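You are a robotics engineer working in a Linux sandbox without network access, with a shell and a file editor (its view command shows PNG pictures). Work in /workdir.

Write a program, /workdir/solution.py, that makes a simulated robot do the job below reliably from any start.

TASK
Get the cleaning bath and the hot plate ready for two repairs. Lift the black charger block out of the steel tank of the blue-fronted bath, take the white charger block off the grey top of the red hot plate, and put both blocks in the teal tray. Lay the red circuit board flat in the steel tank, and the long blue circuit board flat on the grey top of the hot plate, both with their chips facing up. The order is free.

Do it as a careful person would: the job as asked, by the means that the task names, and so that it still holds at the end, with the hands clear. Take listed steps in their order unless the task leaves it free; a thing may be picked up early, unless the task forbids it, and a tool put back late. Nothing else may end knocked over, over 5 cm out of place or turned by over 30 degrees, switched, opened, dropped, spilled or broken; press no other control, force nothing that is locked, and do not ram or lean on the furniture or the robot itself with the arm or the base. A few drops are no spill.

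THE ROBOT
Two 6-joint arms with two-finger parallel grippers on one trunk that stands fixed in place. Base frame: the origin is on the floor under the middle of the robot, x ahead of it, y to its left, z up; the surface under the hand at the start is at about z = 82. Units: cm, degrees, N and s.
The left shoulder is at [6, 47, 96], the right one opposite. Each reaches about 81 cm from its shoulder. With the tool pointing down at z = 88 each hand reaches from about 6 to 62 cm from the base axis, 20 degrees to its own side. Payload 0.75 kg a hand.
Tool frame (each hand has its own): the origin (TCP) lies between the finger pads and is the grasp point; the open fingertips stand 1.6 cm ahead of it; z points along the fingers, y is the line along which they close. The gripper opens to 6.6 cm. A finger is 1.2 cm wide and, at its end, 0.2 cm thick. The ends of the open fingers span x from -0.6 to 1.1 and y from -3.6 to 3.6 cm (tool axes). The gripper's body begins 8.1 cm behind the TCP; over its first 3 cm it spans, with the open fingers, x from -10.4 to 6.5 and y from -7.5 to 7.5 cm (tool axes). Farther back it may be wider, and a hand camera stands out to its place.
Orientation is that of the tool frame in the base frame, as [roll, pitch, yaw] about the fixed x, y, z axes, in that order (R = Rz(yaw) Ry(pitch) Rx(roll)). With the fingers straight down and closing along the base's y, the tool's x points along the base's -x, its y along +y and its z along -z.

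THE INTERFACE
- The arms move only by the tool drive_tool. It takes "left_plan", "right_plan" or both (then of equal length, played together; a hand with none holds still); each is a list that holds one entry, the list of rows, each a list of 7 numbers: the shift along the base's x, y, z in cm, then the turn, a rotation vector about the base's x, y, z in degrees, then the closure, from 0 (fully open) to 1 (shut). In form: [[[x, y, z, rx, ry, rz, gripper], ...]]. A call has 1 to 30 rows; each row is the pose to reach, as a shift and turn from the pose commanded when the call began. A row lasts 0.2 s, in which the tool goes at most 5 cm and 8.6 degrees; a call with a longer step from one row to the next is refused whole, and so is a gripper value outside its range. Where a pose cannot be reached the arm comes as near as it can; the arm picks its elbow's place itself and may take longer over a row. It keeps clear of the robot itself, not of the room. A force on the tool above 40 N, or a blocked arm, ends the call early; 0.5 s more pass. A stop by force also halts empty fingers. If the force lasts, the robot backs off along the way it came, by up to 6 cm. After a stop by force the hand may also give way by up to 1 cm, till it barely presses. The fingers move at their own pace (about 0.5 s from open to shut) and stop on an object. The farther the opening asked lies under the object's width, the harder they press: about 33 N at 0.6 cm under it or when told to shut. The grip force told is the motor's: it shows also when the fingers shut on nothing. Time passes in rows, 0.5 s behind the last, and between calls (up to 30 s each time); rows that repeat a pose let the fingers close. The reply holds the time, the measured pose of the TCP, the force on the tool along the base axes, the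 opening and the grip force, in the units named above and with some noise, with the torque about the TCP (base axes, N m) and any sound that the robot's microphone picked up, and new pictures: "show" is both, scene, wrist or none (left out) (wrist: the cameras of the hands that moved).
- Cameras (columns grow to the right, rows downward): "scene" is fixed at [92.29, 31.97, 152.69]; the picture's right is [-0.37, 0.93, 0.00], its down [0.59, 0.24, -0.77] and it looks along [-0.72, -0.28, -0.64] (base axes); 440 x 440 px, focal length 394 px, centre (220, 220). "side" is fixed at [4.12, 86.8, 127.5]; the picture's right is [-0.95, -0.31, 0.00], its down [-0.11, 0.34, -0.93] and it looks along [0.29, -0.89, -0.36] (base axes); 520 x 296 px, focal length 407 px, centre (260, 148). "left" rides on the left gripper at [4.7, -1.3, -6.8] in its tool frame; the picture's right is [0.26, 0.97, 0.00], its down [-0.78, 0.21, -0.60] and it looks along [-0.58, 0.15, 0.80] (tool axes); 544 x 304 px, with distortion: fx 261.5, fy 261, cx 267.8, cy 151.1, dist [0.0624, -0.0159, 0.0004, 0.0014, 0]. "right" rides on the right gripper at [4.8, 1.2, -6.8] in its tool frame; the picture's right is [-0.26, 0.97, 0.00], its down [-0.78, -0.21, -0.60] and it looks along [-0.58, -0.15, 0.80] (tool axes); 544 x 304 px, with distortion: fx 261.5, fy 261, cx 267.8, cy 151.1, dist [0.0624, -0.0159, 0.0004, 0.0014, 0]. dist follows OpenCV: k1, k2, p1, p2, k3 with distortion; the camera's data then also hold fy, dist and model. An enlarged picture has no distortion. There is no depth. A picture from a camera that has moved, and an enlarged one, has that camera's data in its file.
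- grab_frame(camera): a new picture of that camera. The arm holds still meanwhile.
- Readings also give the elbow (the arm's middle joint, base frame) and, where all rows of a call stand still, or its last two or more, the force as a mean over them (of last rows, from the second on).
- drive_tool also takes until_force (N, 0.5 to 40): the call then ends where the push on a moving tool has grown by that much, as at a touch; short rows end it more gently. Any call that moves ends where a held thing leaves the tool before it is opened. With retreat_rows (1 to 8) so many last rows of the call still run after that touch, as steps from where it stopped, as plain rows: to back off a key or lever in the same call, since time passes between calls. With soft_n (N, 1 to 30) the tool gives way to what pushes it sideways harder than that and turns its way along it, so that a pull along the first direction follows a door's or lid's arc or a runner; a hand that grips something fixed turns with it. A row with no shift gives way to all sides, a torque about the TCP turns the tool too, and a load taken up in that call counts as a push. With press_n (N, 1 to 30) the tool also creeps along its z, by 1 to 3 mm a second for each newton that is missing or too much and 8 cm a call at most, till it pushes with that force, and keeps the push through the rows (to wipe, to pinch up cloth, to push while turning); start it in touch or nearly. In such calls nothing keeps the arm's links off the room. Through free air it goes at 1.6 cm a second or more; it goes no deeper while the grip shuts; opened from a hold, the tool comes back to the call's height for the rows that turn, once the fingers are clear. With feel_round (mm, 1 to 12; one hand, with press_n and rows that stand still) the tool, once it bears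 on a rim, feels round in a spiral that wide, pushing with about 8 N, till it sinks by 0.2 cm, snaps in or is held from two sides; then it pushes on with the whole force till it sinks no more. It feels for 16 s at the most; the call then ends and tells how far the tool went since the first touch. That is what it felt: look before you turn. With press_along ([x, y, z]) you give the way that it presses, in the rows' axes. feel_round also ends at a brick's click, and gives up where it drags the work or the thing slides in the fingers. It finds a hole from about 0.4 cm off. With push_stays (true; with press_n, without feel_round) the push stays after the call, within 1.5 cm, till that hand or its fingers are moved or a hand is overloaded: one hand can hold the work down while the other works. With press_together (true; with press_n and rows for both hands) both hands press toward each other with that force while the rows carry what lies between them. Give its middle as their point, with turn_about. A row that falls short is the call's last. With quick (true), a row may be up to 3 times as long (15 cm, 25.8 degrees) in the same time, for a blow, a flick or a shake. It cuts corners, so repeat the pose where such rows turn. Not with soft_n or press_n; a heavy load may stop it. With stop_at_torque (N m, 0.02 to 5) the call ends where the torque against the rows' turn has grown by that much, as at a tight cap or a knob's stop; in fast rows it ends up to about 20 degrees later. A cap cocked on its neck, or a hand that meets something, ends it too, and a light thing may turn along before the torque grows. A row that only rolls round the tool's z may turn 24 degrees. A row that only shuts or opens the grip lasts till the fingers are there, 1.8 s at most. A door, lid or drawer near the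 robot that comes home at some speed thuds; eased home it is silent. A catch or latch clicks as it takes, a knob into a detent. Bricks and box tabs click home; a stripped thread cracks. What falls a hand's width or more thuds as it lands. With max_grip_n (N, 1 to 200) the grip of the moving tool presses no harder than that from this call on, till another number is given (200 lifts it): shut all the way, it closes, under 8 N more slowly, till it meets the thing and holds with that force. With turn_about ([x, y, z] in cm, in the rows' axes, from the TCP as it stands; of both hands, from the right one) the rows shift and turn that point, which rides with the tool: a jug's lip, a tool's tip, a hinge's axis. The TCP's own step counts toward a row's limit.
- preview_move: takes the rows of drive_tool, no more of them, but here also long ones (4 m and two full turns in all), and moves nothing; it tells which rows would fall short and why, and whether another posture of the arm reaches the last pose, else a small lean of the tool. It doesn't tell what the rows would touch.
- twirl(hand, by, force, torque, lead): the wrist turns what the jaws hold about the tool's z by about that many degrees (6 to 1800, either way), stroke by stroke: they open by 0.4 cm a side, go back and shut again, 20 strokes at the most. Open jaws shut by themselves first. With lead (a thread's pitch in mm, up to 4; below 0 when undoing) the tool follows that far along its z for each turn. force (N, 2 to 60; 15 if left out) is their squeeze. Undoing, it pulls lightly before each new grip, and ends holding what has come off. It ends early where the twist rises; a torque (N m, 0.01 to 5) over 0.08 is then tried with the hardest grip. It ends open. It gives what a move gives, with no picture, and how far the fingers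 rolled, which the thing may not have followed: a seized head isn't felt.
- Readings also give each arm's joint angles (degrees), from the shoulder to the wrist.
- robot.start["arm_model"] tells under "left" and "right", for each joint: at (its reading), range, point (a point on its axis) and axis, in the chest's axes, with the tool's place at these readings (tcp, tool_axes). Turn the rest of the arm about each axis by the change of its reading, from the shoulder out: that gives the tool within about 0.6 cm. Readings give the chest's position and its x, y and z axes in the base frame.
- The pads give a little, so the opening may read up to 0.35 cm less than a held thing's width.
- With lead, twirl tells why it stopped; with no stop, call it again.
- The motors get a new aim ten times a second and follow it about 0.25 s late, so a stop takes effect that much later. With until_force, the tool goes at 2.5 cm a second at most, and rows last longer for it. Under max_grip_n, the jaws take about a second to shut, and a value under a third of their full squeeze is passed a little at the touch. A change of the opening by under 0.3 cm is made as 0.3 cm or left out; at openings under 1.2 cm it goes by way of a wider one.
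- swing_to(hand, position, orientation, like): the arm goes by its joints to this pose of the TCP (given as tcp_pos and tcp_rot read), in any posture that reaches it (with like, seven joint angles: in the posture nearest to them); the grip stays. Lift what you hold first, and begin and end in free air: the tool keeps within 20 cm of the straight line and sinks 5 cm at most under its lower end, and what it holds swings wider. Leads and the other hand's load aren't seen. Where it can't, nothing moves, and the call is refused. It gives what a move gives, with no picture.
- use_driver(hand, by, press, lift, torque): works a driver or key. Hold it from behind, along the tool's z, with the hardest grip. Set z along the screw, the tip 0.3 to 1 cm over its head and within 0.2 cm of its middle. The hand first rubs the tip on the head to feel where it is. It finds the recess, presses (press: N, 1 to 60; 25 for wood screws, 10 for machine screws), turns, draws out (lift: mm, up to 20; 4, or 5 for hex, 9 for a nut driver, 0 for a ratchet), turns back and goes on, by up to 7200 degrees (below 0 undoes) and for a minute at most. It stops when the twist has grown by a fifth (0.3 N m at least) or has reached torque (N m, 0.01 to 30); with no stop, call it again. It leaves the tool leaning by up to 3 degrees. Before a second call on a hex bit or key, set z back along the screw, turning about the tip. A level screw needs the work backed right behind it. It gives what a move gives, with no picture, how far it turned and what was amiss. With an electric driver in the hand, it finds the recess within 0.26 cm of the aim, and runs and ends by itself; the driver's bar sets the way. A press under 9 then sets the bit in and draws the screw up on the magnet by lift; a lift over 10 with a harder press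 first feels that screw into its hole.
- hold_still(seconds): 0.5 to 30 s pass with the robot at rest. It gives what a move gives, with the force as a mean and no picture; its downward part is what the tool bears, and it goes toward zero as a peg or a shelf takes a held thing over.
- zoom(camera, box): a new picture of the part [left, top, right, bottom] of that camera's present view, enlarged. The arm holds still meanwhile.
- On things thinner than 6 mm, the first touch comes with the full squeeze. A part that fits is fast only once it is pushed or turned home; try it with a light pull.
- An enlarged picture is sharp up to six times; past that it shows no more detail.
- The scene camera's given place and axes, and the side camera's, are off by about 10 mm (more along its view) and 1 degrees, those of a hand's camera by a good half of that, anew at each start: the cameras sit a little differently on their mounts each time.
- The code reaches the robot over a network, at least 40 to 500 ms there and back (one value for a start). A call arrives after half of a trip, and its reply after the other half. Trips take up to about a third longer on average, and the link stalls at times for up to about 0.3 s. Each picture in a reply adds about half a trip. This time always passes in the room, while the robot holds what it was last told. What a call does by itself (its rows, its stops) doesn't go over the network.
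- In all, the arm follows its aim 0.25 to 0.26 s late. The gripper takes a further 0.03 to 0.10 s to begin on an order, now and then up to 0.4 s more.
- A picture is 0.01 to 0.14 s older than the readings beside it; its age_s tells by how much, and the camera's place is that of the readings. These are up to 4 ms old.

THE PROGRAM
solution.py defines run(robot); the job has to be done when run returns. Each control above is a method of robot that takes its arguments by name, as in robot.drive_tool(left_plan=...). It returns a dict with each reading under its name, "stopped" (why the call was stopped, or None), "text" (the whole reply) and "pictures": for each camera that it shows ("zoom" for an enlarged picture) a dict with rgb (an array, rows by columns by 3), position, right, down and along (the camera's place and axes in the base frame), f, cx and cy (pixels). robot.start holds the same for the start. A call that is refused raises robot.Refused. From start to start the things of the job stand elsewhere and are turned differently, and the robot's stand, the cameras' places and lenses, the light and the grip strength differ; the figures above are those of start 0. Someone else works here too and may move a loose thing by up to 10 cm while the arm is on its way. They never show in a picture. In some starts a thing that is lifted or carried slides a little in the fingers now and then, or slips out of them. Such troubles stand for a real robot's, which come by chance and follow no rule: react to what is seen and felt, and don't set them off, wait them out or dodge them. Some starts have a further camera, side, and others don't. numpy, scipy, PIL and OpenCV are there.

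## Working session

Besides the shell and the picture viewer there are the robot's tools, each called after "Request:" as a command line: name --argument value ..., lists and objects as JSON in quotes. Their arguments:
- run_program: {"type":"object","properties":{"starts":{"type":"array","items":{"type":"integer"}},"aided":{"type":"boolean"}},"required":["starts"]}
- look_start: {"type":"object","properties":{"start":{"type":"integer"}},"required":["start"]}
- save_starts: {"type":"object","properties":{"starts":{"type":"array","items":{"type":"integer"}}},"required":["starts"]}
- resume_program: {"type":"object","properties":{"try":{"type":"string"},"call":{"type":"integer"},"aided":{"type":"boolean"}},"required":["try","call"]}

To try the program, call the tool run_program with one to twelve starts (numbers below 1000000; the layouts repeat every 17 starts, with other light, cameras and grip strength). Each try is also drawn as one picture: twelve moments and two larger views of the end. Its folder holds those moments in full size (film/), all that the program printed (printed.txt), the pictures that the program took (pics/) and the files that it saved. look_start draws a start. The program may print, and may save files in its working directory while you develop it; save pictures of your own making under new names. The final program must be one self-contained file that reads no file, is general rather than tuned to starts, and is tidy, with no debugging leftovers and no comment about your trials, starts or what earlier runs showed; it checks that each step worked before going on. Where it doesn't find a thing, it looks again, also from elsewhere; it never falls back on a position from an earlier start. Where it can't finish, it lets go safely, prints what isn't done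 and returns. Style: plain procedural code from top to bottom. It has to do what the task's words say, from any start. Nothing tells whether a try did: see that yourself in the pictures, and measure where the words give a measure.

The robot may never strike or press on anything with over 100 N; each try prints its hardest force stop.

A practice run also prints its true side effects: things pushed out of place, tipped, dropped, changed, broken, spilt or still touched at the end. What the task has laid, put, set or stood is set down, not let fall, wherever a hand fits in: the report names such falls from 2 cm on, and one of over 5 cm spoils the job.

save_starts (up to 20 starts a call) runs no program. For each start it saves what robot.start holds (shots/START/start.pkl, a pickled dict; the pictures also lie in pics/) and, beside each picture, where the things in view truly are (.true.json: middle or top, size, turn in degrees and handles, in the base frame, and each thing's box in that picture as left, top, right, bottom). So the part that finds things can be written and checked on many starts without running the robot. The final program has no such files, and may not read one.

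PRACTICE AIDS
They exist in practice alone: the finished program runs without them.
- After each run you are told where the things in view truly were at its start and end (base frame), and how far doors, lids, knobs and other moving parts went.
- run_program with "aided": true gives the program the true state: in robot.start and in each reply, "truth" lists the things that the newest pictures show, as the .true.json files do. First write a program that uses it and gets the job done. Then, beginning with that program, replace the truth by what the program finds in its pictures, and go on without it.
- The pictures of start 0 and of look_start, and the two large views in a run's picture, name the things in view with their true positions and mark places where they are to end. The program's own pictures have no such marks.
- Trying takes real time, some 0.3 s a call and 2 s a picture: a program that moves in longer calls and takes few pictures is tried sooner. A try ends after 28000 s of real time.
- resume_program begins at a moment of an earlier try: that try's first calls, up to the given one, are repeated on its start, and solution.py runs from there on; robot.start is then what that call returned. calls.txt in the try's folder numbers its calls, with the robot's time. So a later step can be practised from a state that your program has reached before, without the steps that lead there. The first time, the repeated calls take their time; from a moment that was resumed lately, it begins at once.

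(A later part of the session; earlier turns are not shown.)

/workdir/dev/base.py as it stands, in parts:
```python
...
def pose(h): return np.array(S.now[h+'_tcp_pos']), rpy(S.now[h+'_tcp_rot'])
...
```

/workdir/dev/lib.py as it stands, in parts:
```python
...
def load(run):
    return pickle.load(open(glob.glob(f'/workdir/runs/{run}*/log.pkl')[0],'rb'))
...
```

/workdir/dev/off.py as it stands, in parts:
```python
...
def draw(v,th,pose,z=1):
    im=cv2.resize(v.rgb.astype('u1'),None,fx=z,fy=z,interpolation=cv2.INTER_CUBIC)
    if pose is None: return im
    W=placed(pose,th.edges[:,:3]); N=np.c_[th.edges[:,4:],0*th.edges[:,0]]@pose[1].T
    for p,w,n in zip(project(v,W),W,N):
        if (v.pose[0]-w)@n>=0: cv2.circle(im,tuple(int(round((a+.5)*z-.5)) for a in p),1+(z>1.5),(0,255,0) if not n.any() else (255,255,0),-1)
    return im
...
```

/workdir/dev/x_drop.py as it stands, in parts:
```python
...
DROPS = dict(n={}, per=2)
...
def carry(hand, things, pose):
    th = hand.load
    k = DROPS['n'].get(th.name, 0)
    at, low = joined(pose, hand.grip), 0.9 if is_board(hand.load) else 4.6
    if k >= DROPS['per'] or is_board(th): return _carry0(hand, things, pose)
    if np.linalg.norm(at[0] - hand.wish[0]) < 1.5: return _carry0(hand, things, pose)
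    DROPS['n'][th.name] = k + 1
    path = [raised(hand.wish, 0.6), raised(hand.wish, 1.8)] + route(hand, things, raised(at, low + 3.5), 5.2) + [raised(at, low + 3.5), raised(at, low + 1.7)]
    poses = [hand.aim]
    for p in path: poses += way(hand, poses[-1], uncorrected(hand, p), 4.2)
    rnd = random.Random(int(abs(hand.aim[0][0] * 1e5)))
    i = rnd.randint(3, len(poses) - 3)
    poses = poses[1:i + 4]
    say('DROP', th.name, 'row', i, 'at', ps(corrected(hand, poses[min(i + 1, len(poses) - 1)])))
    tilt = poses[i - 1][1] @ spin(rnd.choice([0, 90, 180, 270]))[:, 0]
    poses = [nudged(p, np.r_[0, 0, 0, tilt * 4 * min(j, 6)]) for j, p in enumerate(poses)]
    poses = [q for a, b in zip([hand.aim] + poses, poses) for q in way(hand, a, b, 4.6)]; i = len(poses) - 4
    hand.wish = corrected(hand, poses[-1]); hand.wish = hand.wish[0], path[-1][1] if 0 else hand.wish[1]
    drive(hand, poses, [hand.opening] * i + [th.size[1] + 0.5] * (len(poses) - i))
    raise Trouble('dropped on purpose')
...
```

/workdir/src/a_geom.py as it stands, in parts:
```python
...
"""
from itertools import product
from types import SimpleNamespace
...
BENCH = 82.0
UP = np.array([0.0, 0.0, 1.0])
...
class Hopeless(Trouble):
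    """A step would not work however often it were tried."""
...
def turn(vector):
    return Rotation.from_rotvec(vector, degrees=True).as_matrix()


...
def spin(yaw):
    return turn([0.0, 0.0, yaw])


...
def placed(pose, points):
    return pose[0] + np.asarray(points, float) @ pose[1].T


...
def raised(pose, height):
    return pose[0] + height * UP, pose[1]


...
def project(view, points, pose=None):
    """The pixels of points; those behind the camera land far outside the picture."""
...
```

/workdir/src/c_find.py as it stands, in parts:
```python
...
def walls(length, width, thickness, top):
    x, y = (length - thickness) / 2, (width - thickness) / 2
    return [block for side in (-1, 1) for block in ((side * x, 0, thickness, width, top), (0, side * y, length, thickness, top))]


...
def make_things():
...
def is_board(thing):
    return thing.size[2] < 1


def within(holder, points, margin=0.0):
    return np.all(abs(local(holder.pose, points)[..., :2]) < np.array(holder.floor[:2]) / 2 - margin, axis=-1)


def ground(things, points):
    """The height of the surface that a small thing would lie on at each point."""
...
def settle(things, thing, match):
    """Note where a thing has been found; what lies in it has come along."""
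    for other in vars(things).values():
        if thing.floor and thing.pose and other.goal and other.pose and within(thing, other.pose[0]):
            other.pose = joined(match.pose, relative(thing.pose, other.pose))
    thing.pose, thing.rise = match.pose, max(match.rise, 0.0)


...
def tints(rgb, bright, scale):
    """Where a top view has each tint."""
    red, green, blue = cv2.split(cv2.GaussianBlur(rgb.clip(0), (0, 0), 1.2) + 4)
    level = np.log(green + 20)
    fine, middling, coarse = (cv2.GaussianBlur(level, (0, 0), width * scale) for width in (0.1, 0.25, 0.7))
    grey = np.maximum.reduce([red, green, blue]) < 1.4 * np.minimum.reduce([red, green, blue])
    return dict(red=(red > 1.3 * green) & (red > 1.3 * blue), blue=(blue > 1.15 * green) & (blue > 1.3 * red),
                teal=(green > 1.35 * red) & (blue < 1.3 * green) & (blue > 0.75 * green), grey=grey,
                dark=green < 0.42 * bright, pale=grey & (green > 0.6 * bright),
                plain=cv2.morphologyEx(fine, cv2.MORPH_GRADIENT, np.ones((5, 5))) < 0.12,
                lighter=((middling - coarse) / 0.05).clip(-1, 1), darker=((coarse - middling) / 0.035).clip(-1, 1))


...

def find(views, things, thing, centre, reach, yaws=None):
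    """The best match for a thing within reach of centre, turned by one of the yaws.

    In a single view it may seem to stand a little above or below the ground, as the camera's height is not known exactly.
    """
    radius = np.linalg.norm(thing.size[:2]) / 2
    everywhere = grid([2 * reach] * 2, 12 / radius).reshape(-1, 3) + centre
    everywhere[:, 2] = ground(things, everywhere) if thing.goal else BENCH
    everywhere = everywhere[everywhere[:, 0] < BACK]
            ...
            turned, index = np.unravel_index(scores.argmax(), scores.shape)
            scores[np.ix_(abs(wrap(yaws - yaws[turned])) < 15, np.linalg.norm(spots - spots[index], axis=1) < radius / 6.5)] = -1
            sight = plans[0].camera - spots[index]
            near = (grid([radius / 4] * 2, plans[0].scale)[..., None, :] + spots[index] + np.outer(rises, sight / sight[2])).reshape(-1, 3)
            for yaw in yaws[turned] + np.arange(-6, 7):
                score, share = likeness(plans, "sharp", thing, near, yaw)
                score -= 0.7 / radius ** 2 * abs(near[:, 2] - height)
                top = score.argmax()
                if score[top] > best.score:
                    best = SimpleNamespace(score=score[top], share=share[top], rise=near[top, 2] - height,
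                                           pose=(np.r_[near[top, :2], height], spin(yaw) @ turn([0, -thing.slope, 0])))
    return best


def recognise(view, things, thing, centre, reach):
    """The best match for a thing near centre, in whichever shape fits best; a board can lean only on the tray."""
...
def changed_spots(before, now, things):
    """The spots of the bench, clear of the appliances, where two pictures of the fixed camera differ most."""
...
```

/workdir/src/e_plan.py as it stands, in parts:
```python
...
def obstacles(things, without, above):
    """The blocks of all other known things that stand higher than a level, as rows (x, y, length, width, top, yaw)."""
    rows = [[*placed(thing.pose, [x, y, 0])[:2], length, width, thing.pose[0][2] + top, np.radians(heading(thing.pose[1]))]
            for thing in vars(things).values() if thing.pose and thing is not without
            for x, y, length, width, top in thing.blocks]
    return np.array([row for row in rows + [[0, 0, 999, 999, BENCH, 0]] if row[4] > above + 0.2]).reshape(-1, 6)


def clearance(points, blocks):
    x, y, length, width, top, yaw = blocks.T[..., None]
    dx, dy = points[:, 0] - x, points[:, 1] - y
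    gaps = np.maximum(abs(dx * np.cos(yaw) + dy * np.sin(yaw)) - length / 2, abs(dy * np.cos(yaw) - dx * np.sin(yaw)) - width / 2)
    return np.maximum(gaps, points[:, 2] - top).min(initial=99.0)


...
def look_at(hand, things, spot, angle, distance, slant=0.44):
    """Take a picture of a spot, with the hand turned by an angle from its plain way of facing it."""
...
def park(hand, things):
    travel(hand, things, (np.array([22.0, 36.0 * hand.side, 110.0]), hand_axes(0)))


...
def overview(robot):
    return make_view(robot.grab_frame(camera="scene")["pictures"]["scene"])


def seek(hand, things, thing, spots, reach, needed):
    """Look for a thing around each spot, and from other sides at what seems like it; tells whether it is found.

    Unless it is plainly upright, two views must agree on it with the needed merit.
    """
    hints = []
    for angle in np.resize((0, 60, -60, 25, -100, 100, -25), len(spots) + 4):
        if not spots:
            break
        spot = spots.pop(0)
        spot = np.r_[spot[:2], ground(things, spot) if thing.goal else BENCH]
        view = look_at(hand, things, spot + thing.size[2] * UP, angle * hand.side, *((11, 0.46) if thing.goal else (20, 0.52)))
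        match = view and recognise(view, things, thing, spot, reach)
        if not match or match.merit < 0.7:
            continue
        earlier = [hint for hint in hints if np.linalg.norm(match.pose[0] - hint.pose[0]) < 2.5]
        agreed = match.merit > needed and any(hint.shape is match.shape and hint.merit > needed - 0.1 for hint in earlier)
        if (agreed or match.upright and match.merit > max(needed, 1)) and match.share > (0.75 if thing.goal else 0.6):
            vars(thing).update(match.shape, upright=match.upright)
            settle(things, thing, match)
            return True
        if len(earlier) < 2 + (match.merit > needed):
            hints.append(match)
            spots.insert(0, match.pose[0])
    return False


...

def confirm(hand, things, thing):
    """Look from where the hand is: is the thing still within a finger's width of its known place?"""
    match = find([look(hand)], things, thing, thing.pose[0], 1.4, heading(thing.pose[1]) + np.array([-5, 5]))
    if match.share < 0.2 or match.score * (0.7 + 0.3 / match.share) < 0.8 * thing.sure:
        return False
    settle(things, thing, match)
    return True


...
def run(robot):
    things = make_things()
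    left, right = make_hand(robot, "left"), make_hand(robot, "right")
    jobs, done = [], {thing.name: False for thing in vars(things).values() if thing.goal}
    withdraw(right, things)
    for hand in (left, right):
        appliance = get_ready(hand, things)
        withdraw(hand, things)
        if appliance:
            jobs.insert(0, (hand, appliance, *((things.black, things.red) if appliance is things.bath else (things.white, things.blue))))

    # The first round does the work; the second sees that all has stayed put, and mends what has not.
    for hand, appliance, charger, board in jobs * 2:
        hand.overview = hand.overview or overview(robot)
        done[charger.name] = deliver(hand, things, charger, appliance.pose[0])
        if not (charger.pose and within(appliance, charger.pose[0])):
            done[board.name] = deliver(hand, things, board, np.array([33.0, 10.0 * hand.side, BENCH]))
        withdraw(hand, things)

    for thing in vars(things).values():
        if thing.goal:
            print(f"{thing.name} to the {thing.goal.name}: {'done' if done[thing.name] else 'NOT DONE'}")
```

```bash
cd /workdir && cp -r src src_v6pre && python3 - <<'E'
import pickle,numpy as np,random
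S=pickle.load(open('/tmp/chg.pkl','rb')); random.seed(1)
keep=[]
for o in S:
    f=o['f']
    if f['thing']!='black charger' : continue
    near=[t for t in o['truth'] if np.linalg.norm(np.array(t['centre'][:2])-f['centre'][:2])<f['reach']+1 and t['centre'][1]>-2]
    fallen=any(t['tilt']>30 for t in near)
    offc=any(t['centre'][2]>91 and f['poses']['bath'] and np.linalg.norm(np.array(t['centre'][:2])-f['poses']['bath'][0][:2])>2.2 for t in near)
    if f['reach']<6 and not (fallen or offc): continue
    o['kind']='549' if '549' in o['run'] else 'fallen' if fallen else 'off' if offc else 'plain'
    if o['kind']=='plain' and random.random()>0.2: continue
    keep.append(o)
from collections import Counter
print(Counter((o['kind'],o['f']['reach']) for o in keep))
pickle.dump(keep,open('/tmp/blk.pkl','wb'))
E
cat > dev/t_black.py <<'E'
exec(open('/workdir/dev/off.py').read())
if len(sys.argv)>2: exec(open(sys.argv[2]).read())
TH=make_things(); BY={t.name:t for t in vars(TH).values()}
from multiprocessing import Pool
S=pickle.load(open('/tmp/blk.pkl','rb'))
def one(i):
    o=S[i]; f=o['f']; v=copy.copy(o['view']); v.rgb=v.rgb.astype('f4'); v.clear=v.clear.astype('f4')
    for k,p in f['poses'].items(): getattr(TH,k).pose=p
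    th=BY[f['thing']]; out=[]
    for sh in th.shapes:
        m=find([v],TH,SimpleNamespace(**{**vars(th),**sh}),f['centre'],max(f['reach'],6))
        d,t=min(((np.linalg.norm(np.array(t['centre'][:2])-m.pose[0][:2]),t) for t in o['truth']),key=lambda x:x[0],default=(99,None)) if m.pose else (99,None)
        h=t and t['foot_top_z'][1]-t['foot_top_z'][0]
        st=-1 if d>2.2 else 0 if t['tilt']<45 else 1 if t['tilt']>135 else 2 if h<4.6 else 3
        out.append((m.score/sh['sure'],m.share,st,m.pose))
    return o['run'],v.index,o['kind'],out
with Pool(2) as p: R=p.map(one,range(len(S)),4)
pickle.dump(R,open(sys.argv[1],'wb'))
E
cat > dev/t_blackrep.py <<'E'
import pickle,sys,numpy as np
for fn in sys.argv[1:]:
    R=pickle.load(open(fn,'rb')); print('==',fn,len(R))
    F=[max([m[0] for m in r[3] if m[2]<0],default=0) for r in R]
    print(' false merit >0.7:',sum(x>.7 for x in F),'>0.8:',sum(x>.8 for x in F),'>0.9:',sum(x>.9 for x in F),'>1:',sum(x>1 for x in F), 'upright false >1 & share>.75:',sum(r[3][0][2]<0 and r[3][0][0]>1 and r[3][0][1]>.75 for r in R))
    for st in range(4):
        X=[r for r in R if any(m[2]==st for m in r[3])]
        own=[r[3][st][0] if r[3][st][2]==st else 0 for r in X]
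        win=[int(np.argmax([m[0] for m in r[3]])) for r in X]
        if X: print(' stance',st,len(X),'own merit',np.percentile(own,[0,10,25,50,90]).round(2),'best is right shape',sum(w==st and r[3][w][2]==st for w,r in zip(win,X)),'best is right place',sum(r[3][w][2]==st for w,r in zip(win,X)))
E
time python3 dev/t_black.py /tmp/r0.pkl; python3 dev/t_blackrep.py /tmp/r0.pkl
```

```text
Counter({('549', 14): 83, ('fallen', 14): 69, ('plain', 14): 46, ('fallen', 1.5): 35, ('fallen', 1.4): 29, ('549', 6): 24, ('fallen', 6): 19, ('off', 1.4): 18, ('off', 14): 15, ('off', 2.0): 8, ('plain', 6): 1})
== /tmp/r0.pkl 347
 false merit >0.7: 252 >0.8: 184 >0.9: 81 >1: 32 upright false >1 & share>.75: 13
 stance 0 88 own merit [0.   1.1  1.22 1.32 1.45] best is right shape 83 best is right place 86
 stance 1 66 own merit [0.   0.98 1.05 1.14 1.3 ] best is right shape 62 best is right place 64
 stance 2 52 own merit [0.   0.64 0.86 1.04 1.13] best is right shape 41 best is right place 47
 stance 3 25 own merit [0.   0.79 0.94 1.01 1.16] best is right shape 22 best is right place 23
real	9m24.979s
user	18m5.813s
sys	0m25.567s
```

```bash
cd /workdir && python3 - <<'E'
p='src/c_find.py'; s=open(p).read()
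old="dark=green < 0.42 * bright, pale"
assert old in s
s=s.replace(old,"dark=grey & (green < 0.42 * bright), pale")
old='''def find(views, things, thing, centre, reach, yaws=None):'''
new='''def walled_in(things, thing, pose, camera):
    """How deep a loose thing at a pose, or the camera's line of sight to it, would lie in an appliance's walls."""
    blocks = obstacles(SimpleNamespace(bath=things.bath, plate=things.plate), None, pose[0][2])
    points = np.vstack([placed(pose, thing.edges[:, :3]), np.linspace(raised(pose, thing.size[2])[0], camera, 40)])
    return max(-0.3 - clearance(points, blocks), 0.0) if thing.goal else 0.0


def find(views, things, thing, centre, reach, yaws=None):'''
s=s.replace(old,new)
old='''                if score[top] > best.score:
                    best = SimpleNamespace(score=score[top], share=share[top], rise=near[top, 2] - height,
                                           pose=(np.r_[near[top, :2], height], spin(yaw) @ turn([0, -thing.slope, 0])))
'''
new='''                if score[top] > best.score:
                    pose = np.r_[near[top, :2], height], spin(yaw) @ turn([0, -thing.slope, 0])
                    match = SimpleNamespace(score=score[top] - 0.25 * walled_in(things, thing, pose, plans[0].camera),
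                                            share=share[top], rise=near[top, 2] - height, pose=pose)
                    best = max(best, match, key=lambda each: each.score)
'''
assert old in s
s=s.replace(old,new)
open(p,'w').write(s)
E
time python3 dev/t_black.py /tmp/r1.pkl; python3 dev/t_blackrep.py /tmp/r0.pkl /tmp/r1.pkl
```

```text
== /tmp/r0.pkl 347
 false merit >0.7: 252 >0.8: 184 >0.9: 81 >1: 32 upright false >1 & share>.75: 13
 stance 0 88 own merit [0.   1.1  1.22 1.32 1.45] best is right shape 83 best is right place 86
 stance 1 66 own merit [0.   0.98 1.05 1.14 1.3 ] best is right shape 62 best is right place 64
 stance 2 52 own merit [0.   0.64 0.86 1.04 1.13] best is right shape 41 best is right place 47
 stance 3 25 own merit [0.   0.79 0.94 1.01 1.16] best is right shape 22 best is right place 23
== /tmp/r1.pkl 347
 false merit >0.7: 86 >0.8: 48 >0.9: 17 >1: 10 upright false >1 & share>.75: 6
 stance 0 91 own merit [0.   1.   1.2  1.3  1.44] best is right shape 84 best is right place 86
 stance 1 66 own merit [0.49 0.98 1.05 1.14 1.3 ] best is right shape 63 best is right place 66
 stance 2 52 own merit [0.   0.67 0.86 1.04 1.13] best is right shape 42 best is right place 50
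 stance 3 30 own merit [0.   0.53 0.81 0.98 1.15] best is right shape 25 best is right place 29
real	6m43.064s
user	12m53.993s
sys	0m22.097s
```

```bash
cd /workdir && cat > dev/t_blackshow.py <<'E'
exec(open('/workdir/dev/off.py').read())
S=pickle.load(open('/tmp/blk.pkl','rb')); R=pickle.load(open(sys.argv[1],'rb')); R0=pickle.load(open('/tmp/r0.pkl','rb'))
ims=[]
def add(o,k,m,txt):
    th=SimpleNamespace(**{**vars(TH.black),**TH.black.shapes[k]}); v=o['view']
    im=draw(v,th,m[3]); c=project(v,m[3][0]+2*UP).astype(int); x0=int(np.clip(c[0]-95,0,544-190)); y0=int(np.clip(c[1]-85,0,304-170))
    im=np.clip(im[y0:y0+170,x0:x0+190]*1.5,0,255).astype('u1').copy(); cv2.putText(im,txt,(2,12),0,0.4,(255,255,0),1); ims.append(im)
mode=sys.argv[2]
for o,r,r0 in zip(S,R,R0):
    if mode=='false':
        k=max(range(4),key=lambda k:r[3][k][0]*(r[3][k][2]<0)); m=r[3][k]
        if m[2]<0 and m[0]>0.88: add(o,k,m,f'{r[0][:3]}/{r[0][9:]} v{r[1]} s{k} {m[0]:.2f}/{m[1]:.1f}')
    if mode=='lost':
        for k in range(4):
            if r0[3][k][2]==k and r0[3][k][0]-(r[3][k][0] if r[3][k][2]==k else 0)>0.05: add(o,k,r0[3][k],f'{r[0][:3]}/{r[0][9:]} v{r[1]} s{k} {r0[3][k][0]:.2f}>{r[3][k][0]:.2f}')
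    if mode=='weak':
        for k in (2,3):
            m=r[3][k]
            if m[2]==k and m[0]<0.9: add(o,k,m,f'{r[0][:3]}/{r[0][9:]} v{r[1]} s{k} {m[0]:.2f}/{m[1]:.1f}')
print(len(ims)); ims=ims[:36]; ims+=[0*ims[0]]*(-len(ims)%6)
cv2.imwrite(sys.argv[3],np.vstack([np.hstack(ims[i:i+6]) for i in range(0,len(ims),6)])[...,::-1])
E
python3 dev/t_blackshow.py /tmp/r1.pkl false /tmp/a.png; python3 dev/t_blackshow.py /tmp/r1.pkl lost /tmp/b.png;  python3 dev/t_blackshow.py /tmp/r1.pkl weak /tmp/c.png
```

```text
20
4
21
```

View /tmp/a.png

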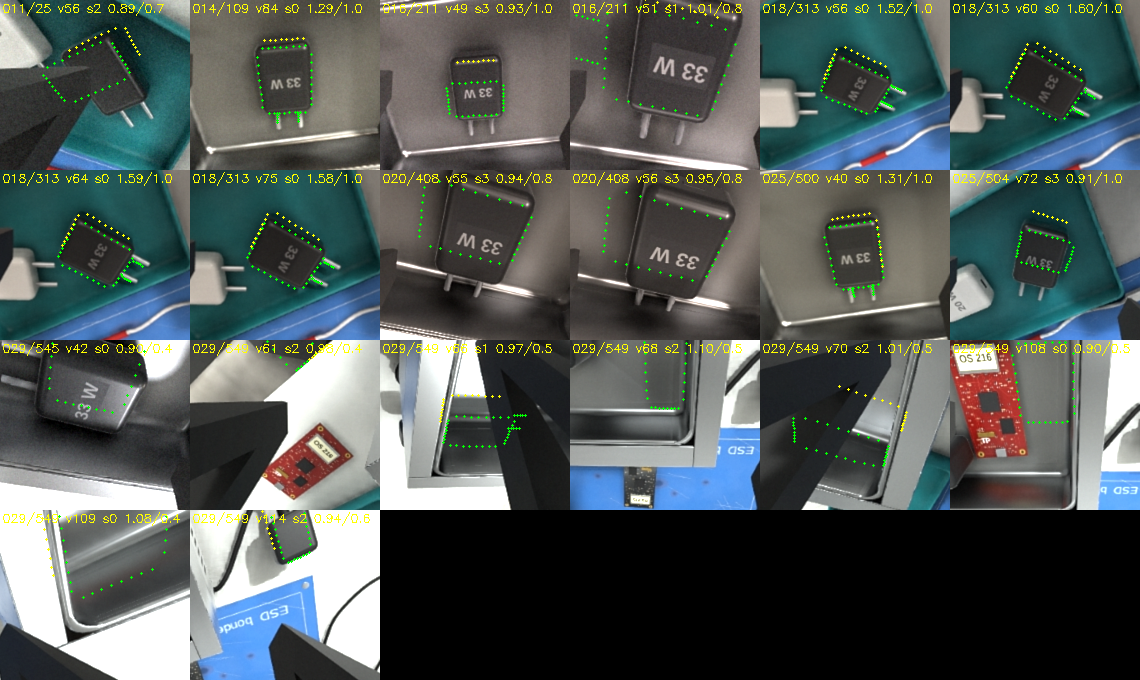

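View /tmp/b.png

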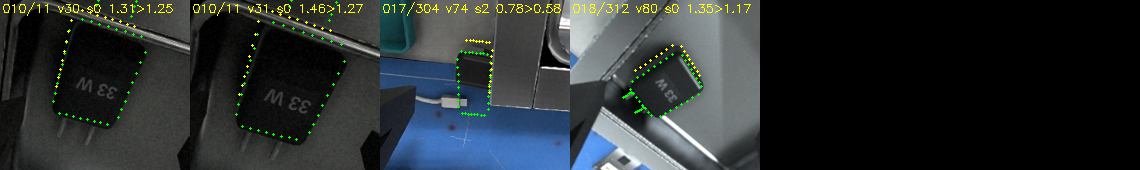

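View /tmp/c.png

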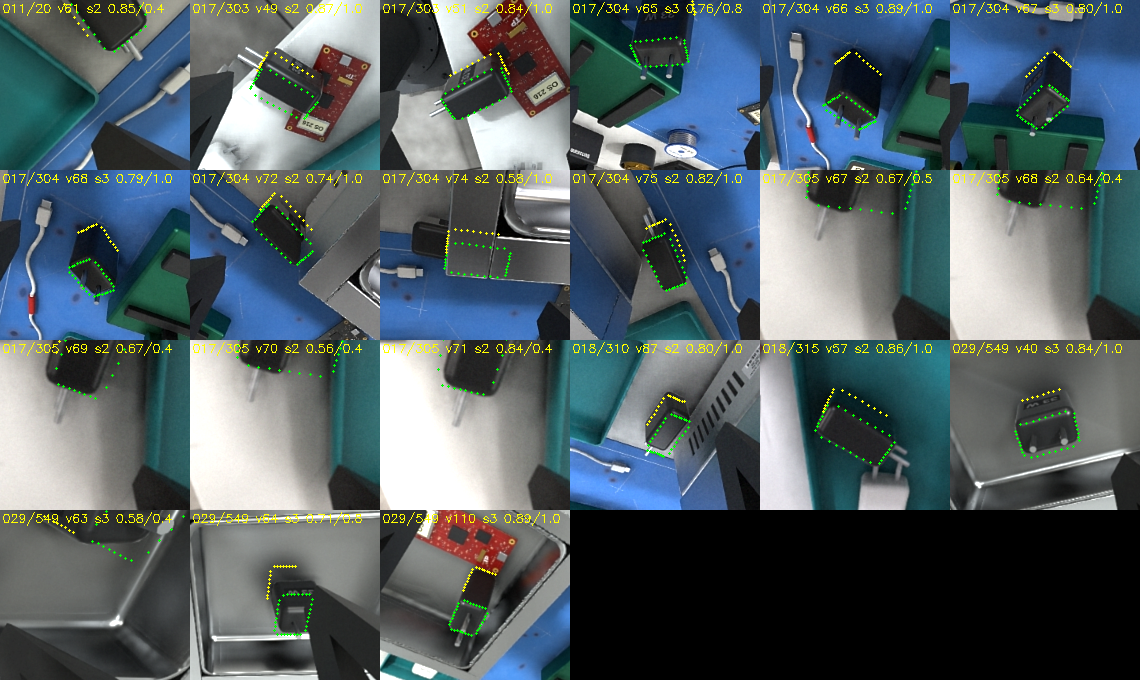

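```bash
cd /workdir && python3 - <<'E'
p='src/e_plan.py'; s=open(p).read()
a=s.index('    hints = []\n    for angle in np.resize'); b=s.index('def confirm(')
new='''    angles, hints = cycle((0, 60, -60, 25, -100, 100, -25)), []
    for spot in spots:
        for radius in (reach, thing.size[0], thing.size[0]):
            spot = np.r_[spot[:2], ground(things, spot) if thing.goal else BENCH]
            view = look_at(hand, things, spot + thing.size[2] * UP, next(angles) * hand.side, *((11, 0.46) if thing.goal else (20, 0.52)))
            match = view and recognise(view, things, thing, spot, radius)
            if not match or match.merit < 0.7:
                break
            agreed = match.merit > needed and any(
                hint.shape is match.shape and hint.merit > needed - 0.1 and np.linalg.norm(match.pose[0] - hint.pose[0]) < 2.5 for hint in hints)
            if (agreed or match.upright and match.merit > max(needed, 1)) and match.share > (0.75 if thing.goal else 0.6):
                vars(thing).update(match.shape, upright=match.upright)
                settle(things, thing, match)
                return True
            hints.append(match)
            spot = match.pose[0]
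    return False


def locate(hand, things, thing, guess):
    """Find a loose thing: where it should be, else where the bench has changed, else anywhere in the hand's part of it."""
    place = thing.pose[0] if thing.pose else guess
    if thing.upright and seek(hand, things, thing, [place] * 2, 14, 1.0) or seek(hand, things, thing, [place] * 3, 7, 0.8):
        return
    park(hand, things)
    spots = changed_spots(hand.overview, overview(hand.robot), things) + [guess, thing.goal.pose[0] if thing.goal else place]
    sweep = [np.array([x, y * hand.side, BENCH]) for y in (10, -4, 22, 36, 48) for x in (30, 44)]
    if not (seek(hand, things, thing, spots * 2, 7, 0.8) or seek(hand, things, thing, sweep * 2, 14, 1.1)):
        thing.pose = None if thing.goal else thing.pose
        raise Hopeless(f"the {thing.name} is nowhere to be seen")


'''
s=s[:a]+new+s[b:]
old="        if not (charger.pose and within(appliance, charger.pose[0])):\n"
assert old in s
s=s.replace(old,"        if charger.pose and not within(appliance, charger.pose[0]):\n")
open(p,'w').write(s)
p='src/a_geom.py'; s=open(p).read()
s=s.replace("from itertools import product","from itertools import cycle, product")
open(p,'w').write(s)
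s=open('dev/x_drop.py').read()
s=s.replace("if k >= DROPS['per'] or is_board(th)","if k >= (3 if 'black' in th.name else 1) or is_board(th)")
s=s.replace("i = rnd.randint(3, len(poses) - 3)","i = rnd.randint(4, 7) if 'black' in th.name and k < 2 else rnd.randint(3, len(poses) - 3)")
open('dev/x_drop2.py','w').write(s)
E
sh dev/build.sh dev/x_drop2.py
```

```text
1276 solution.py
```

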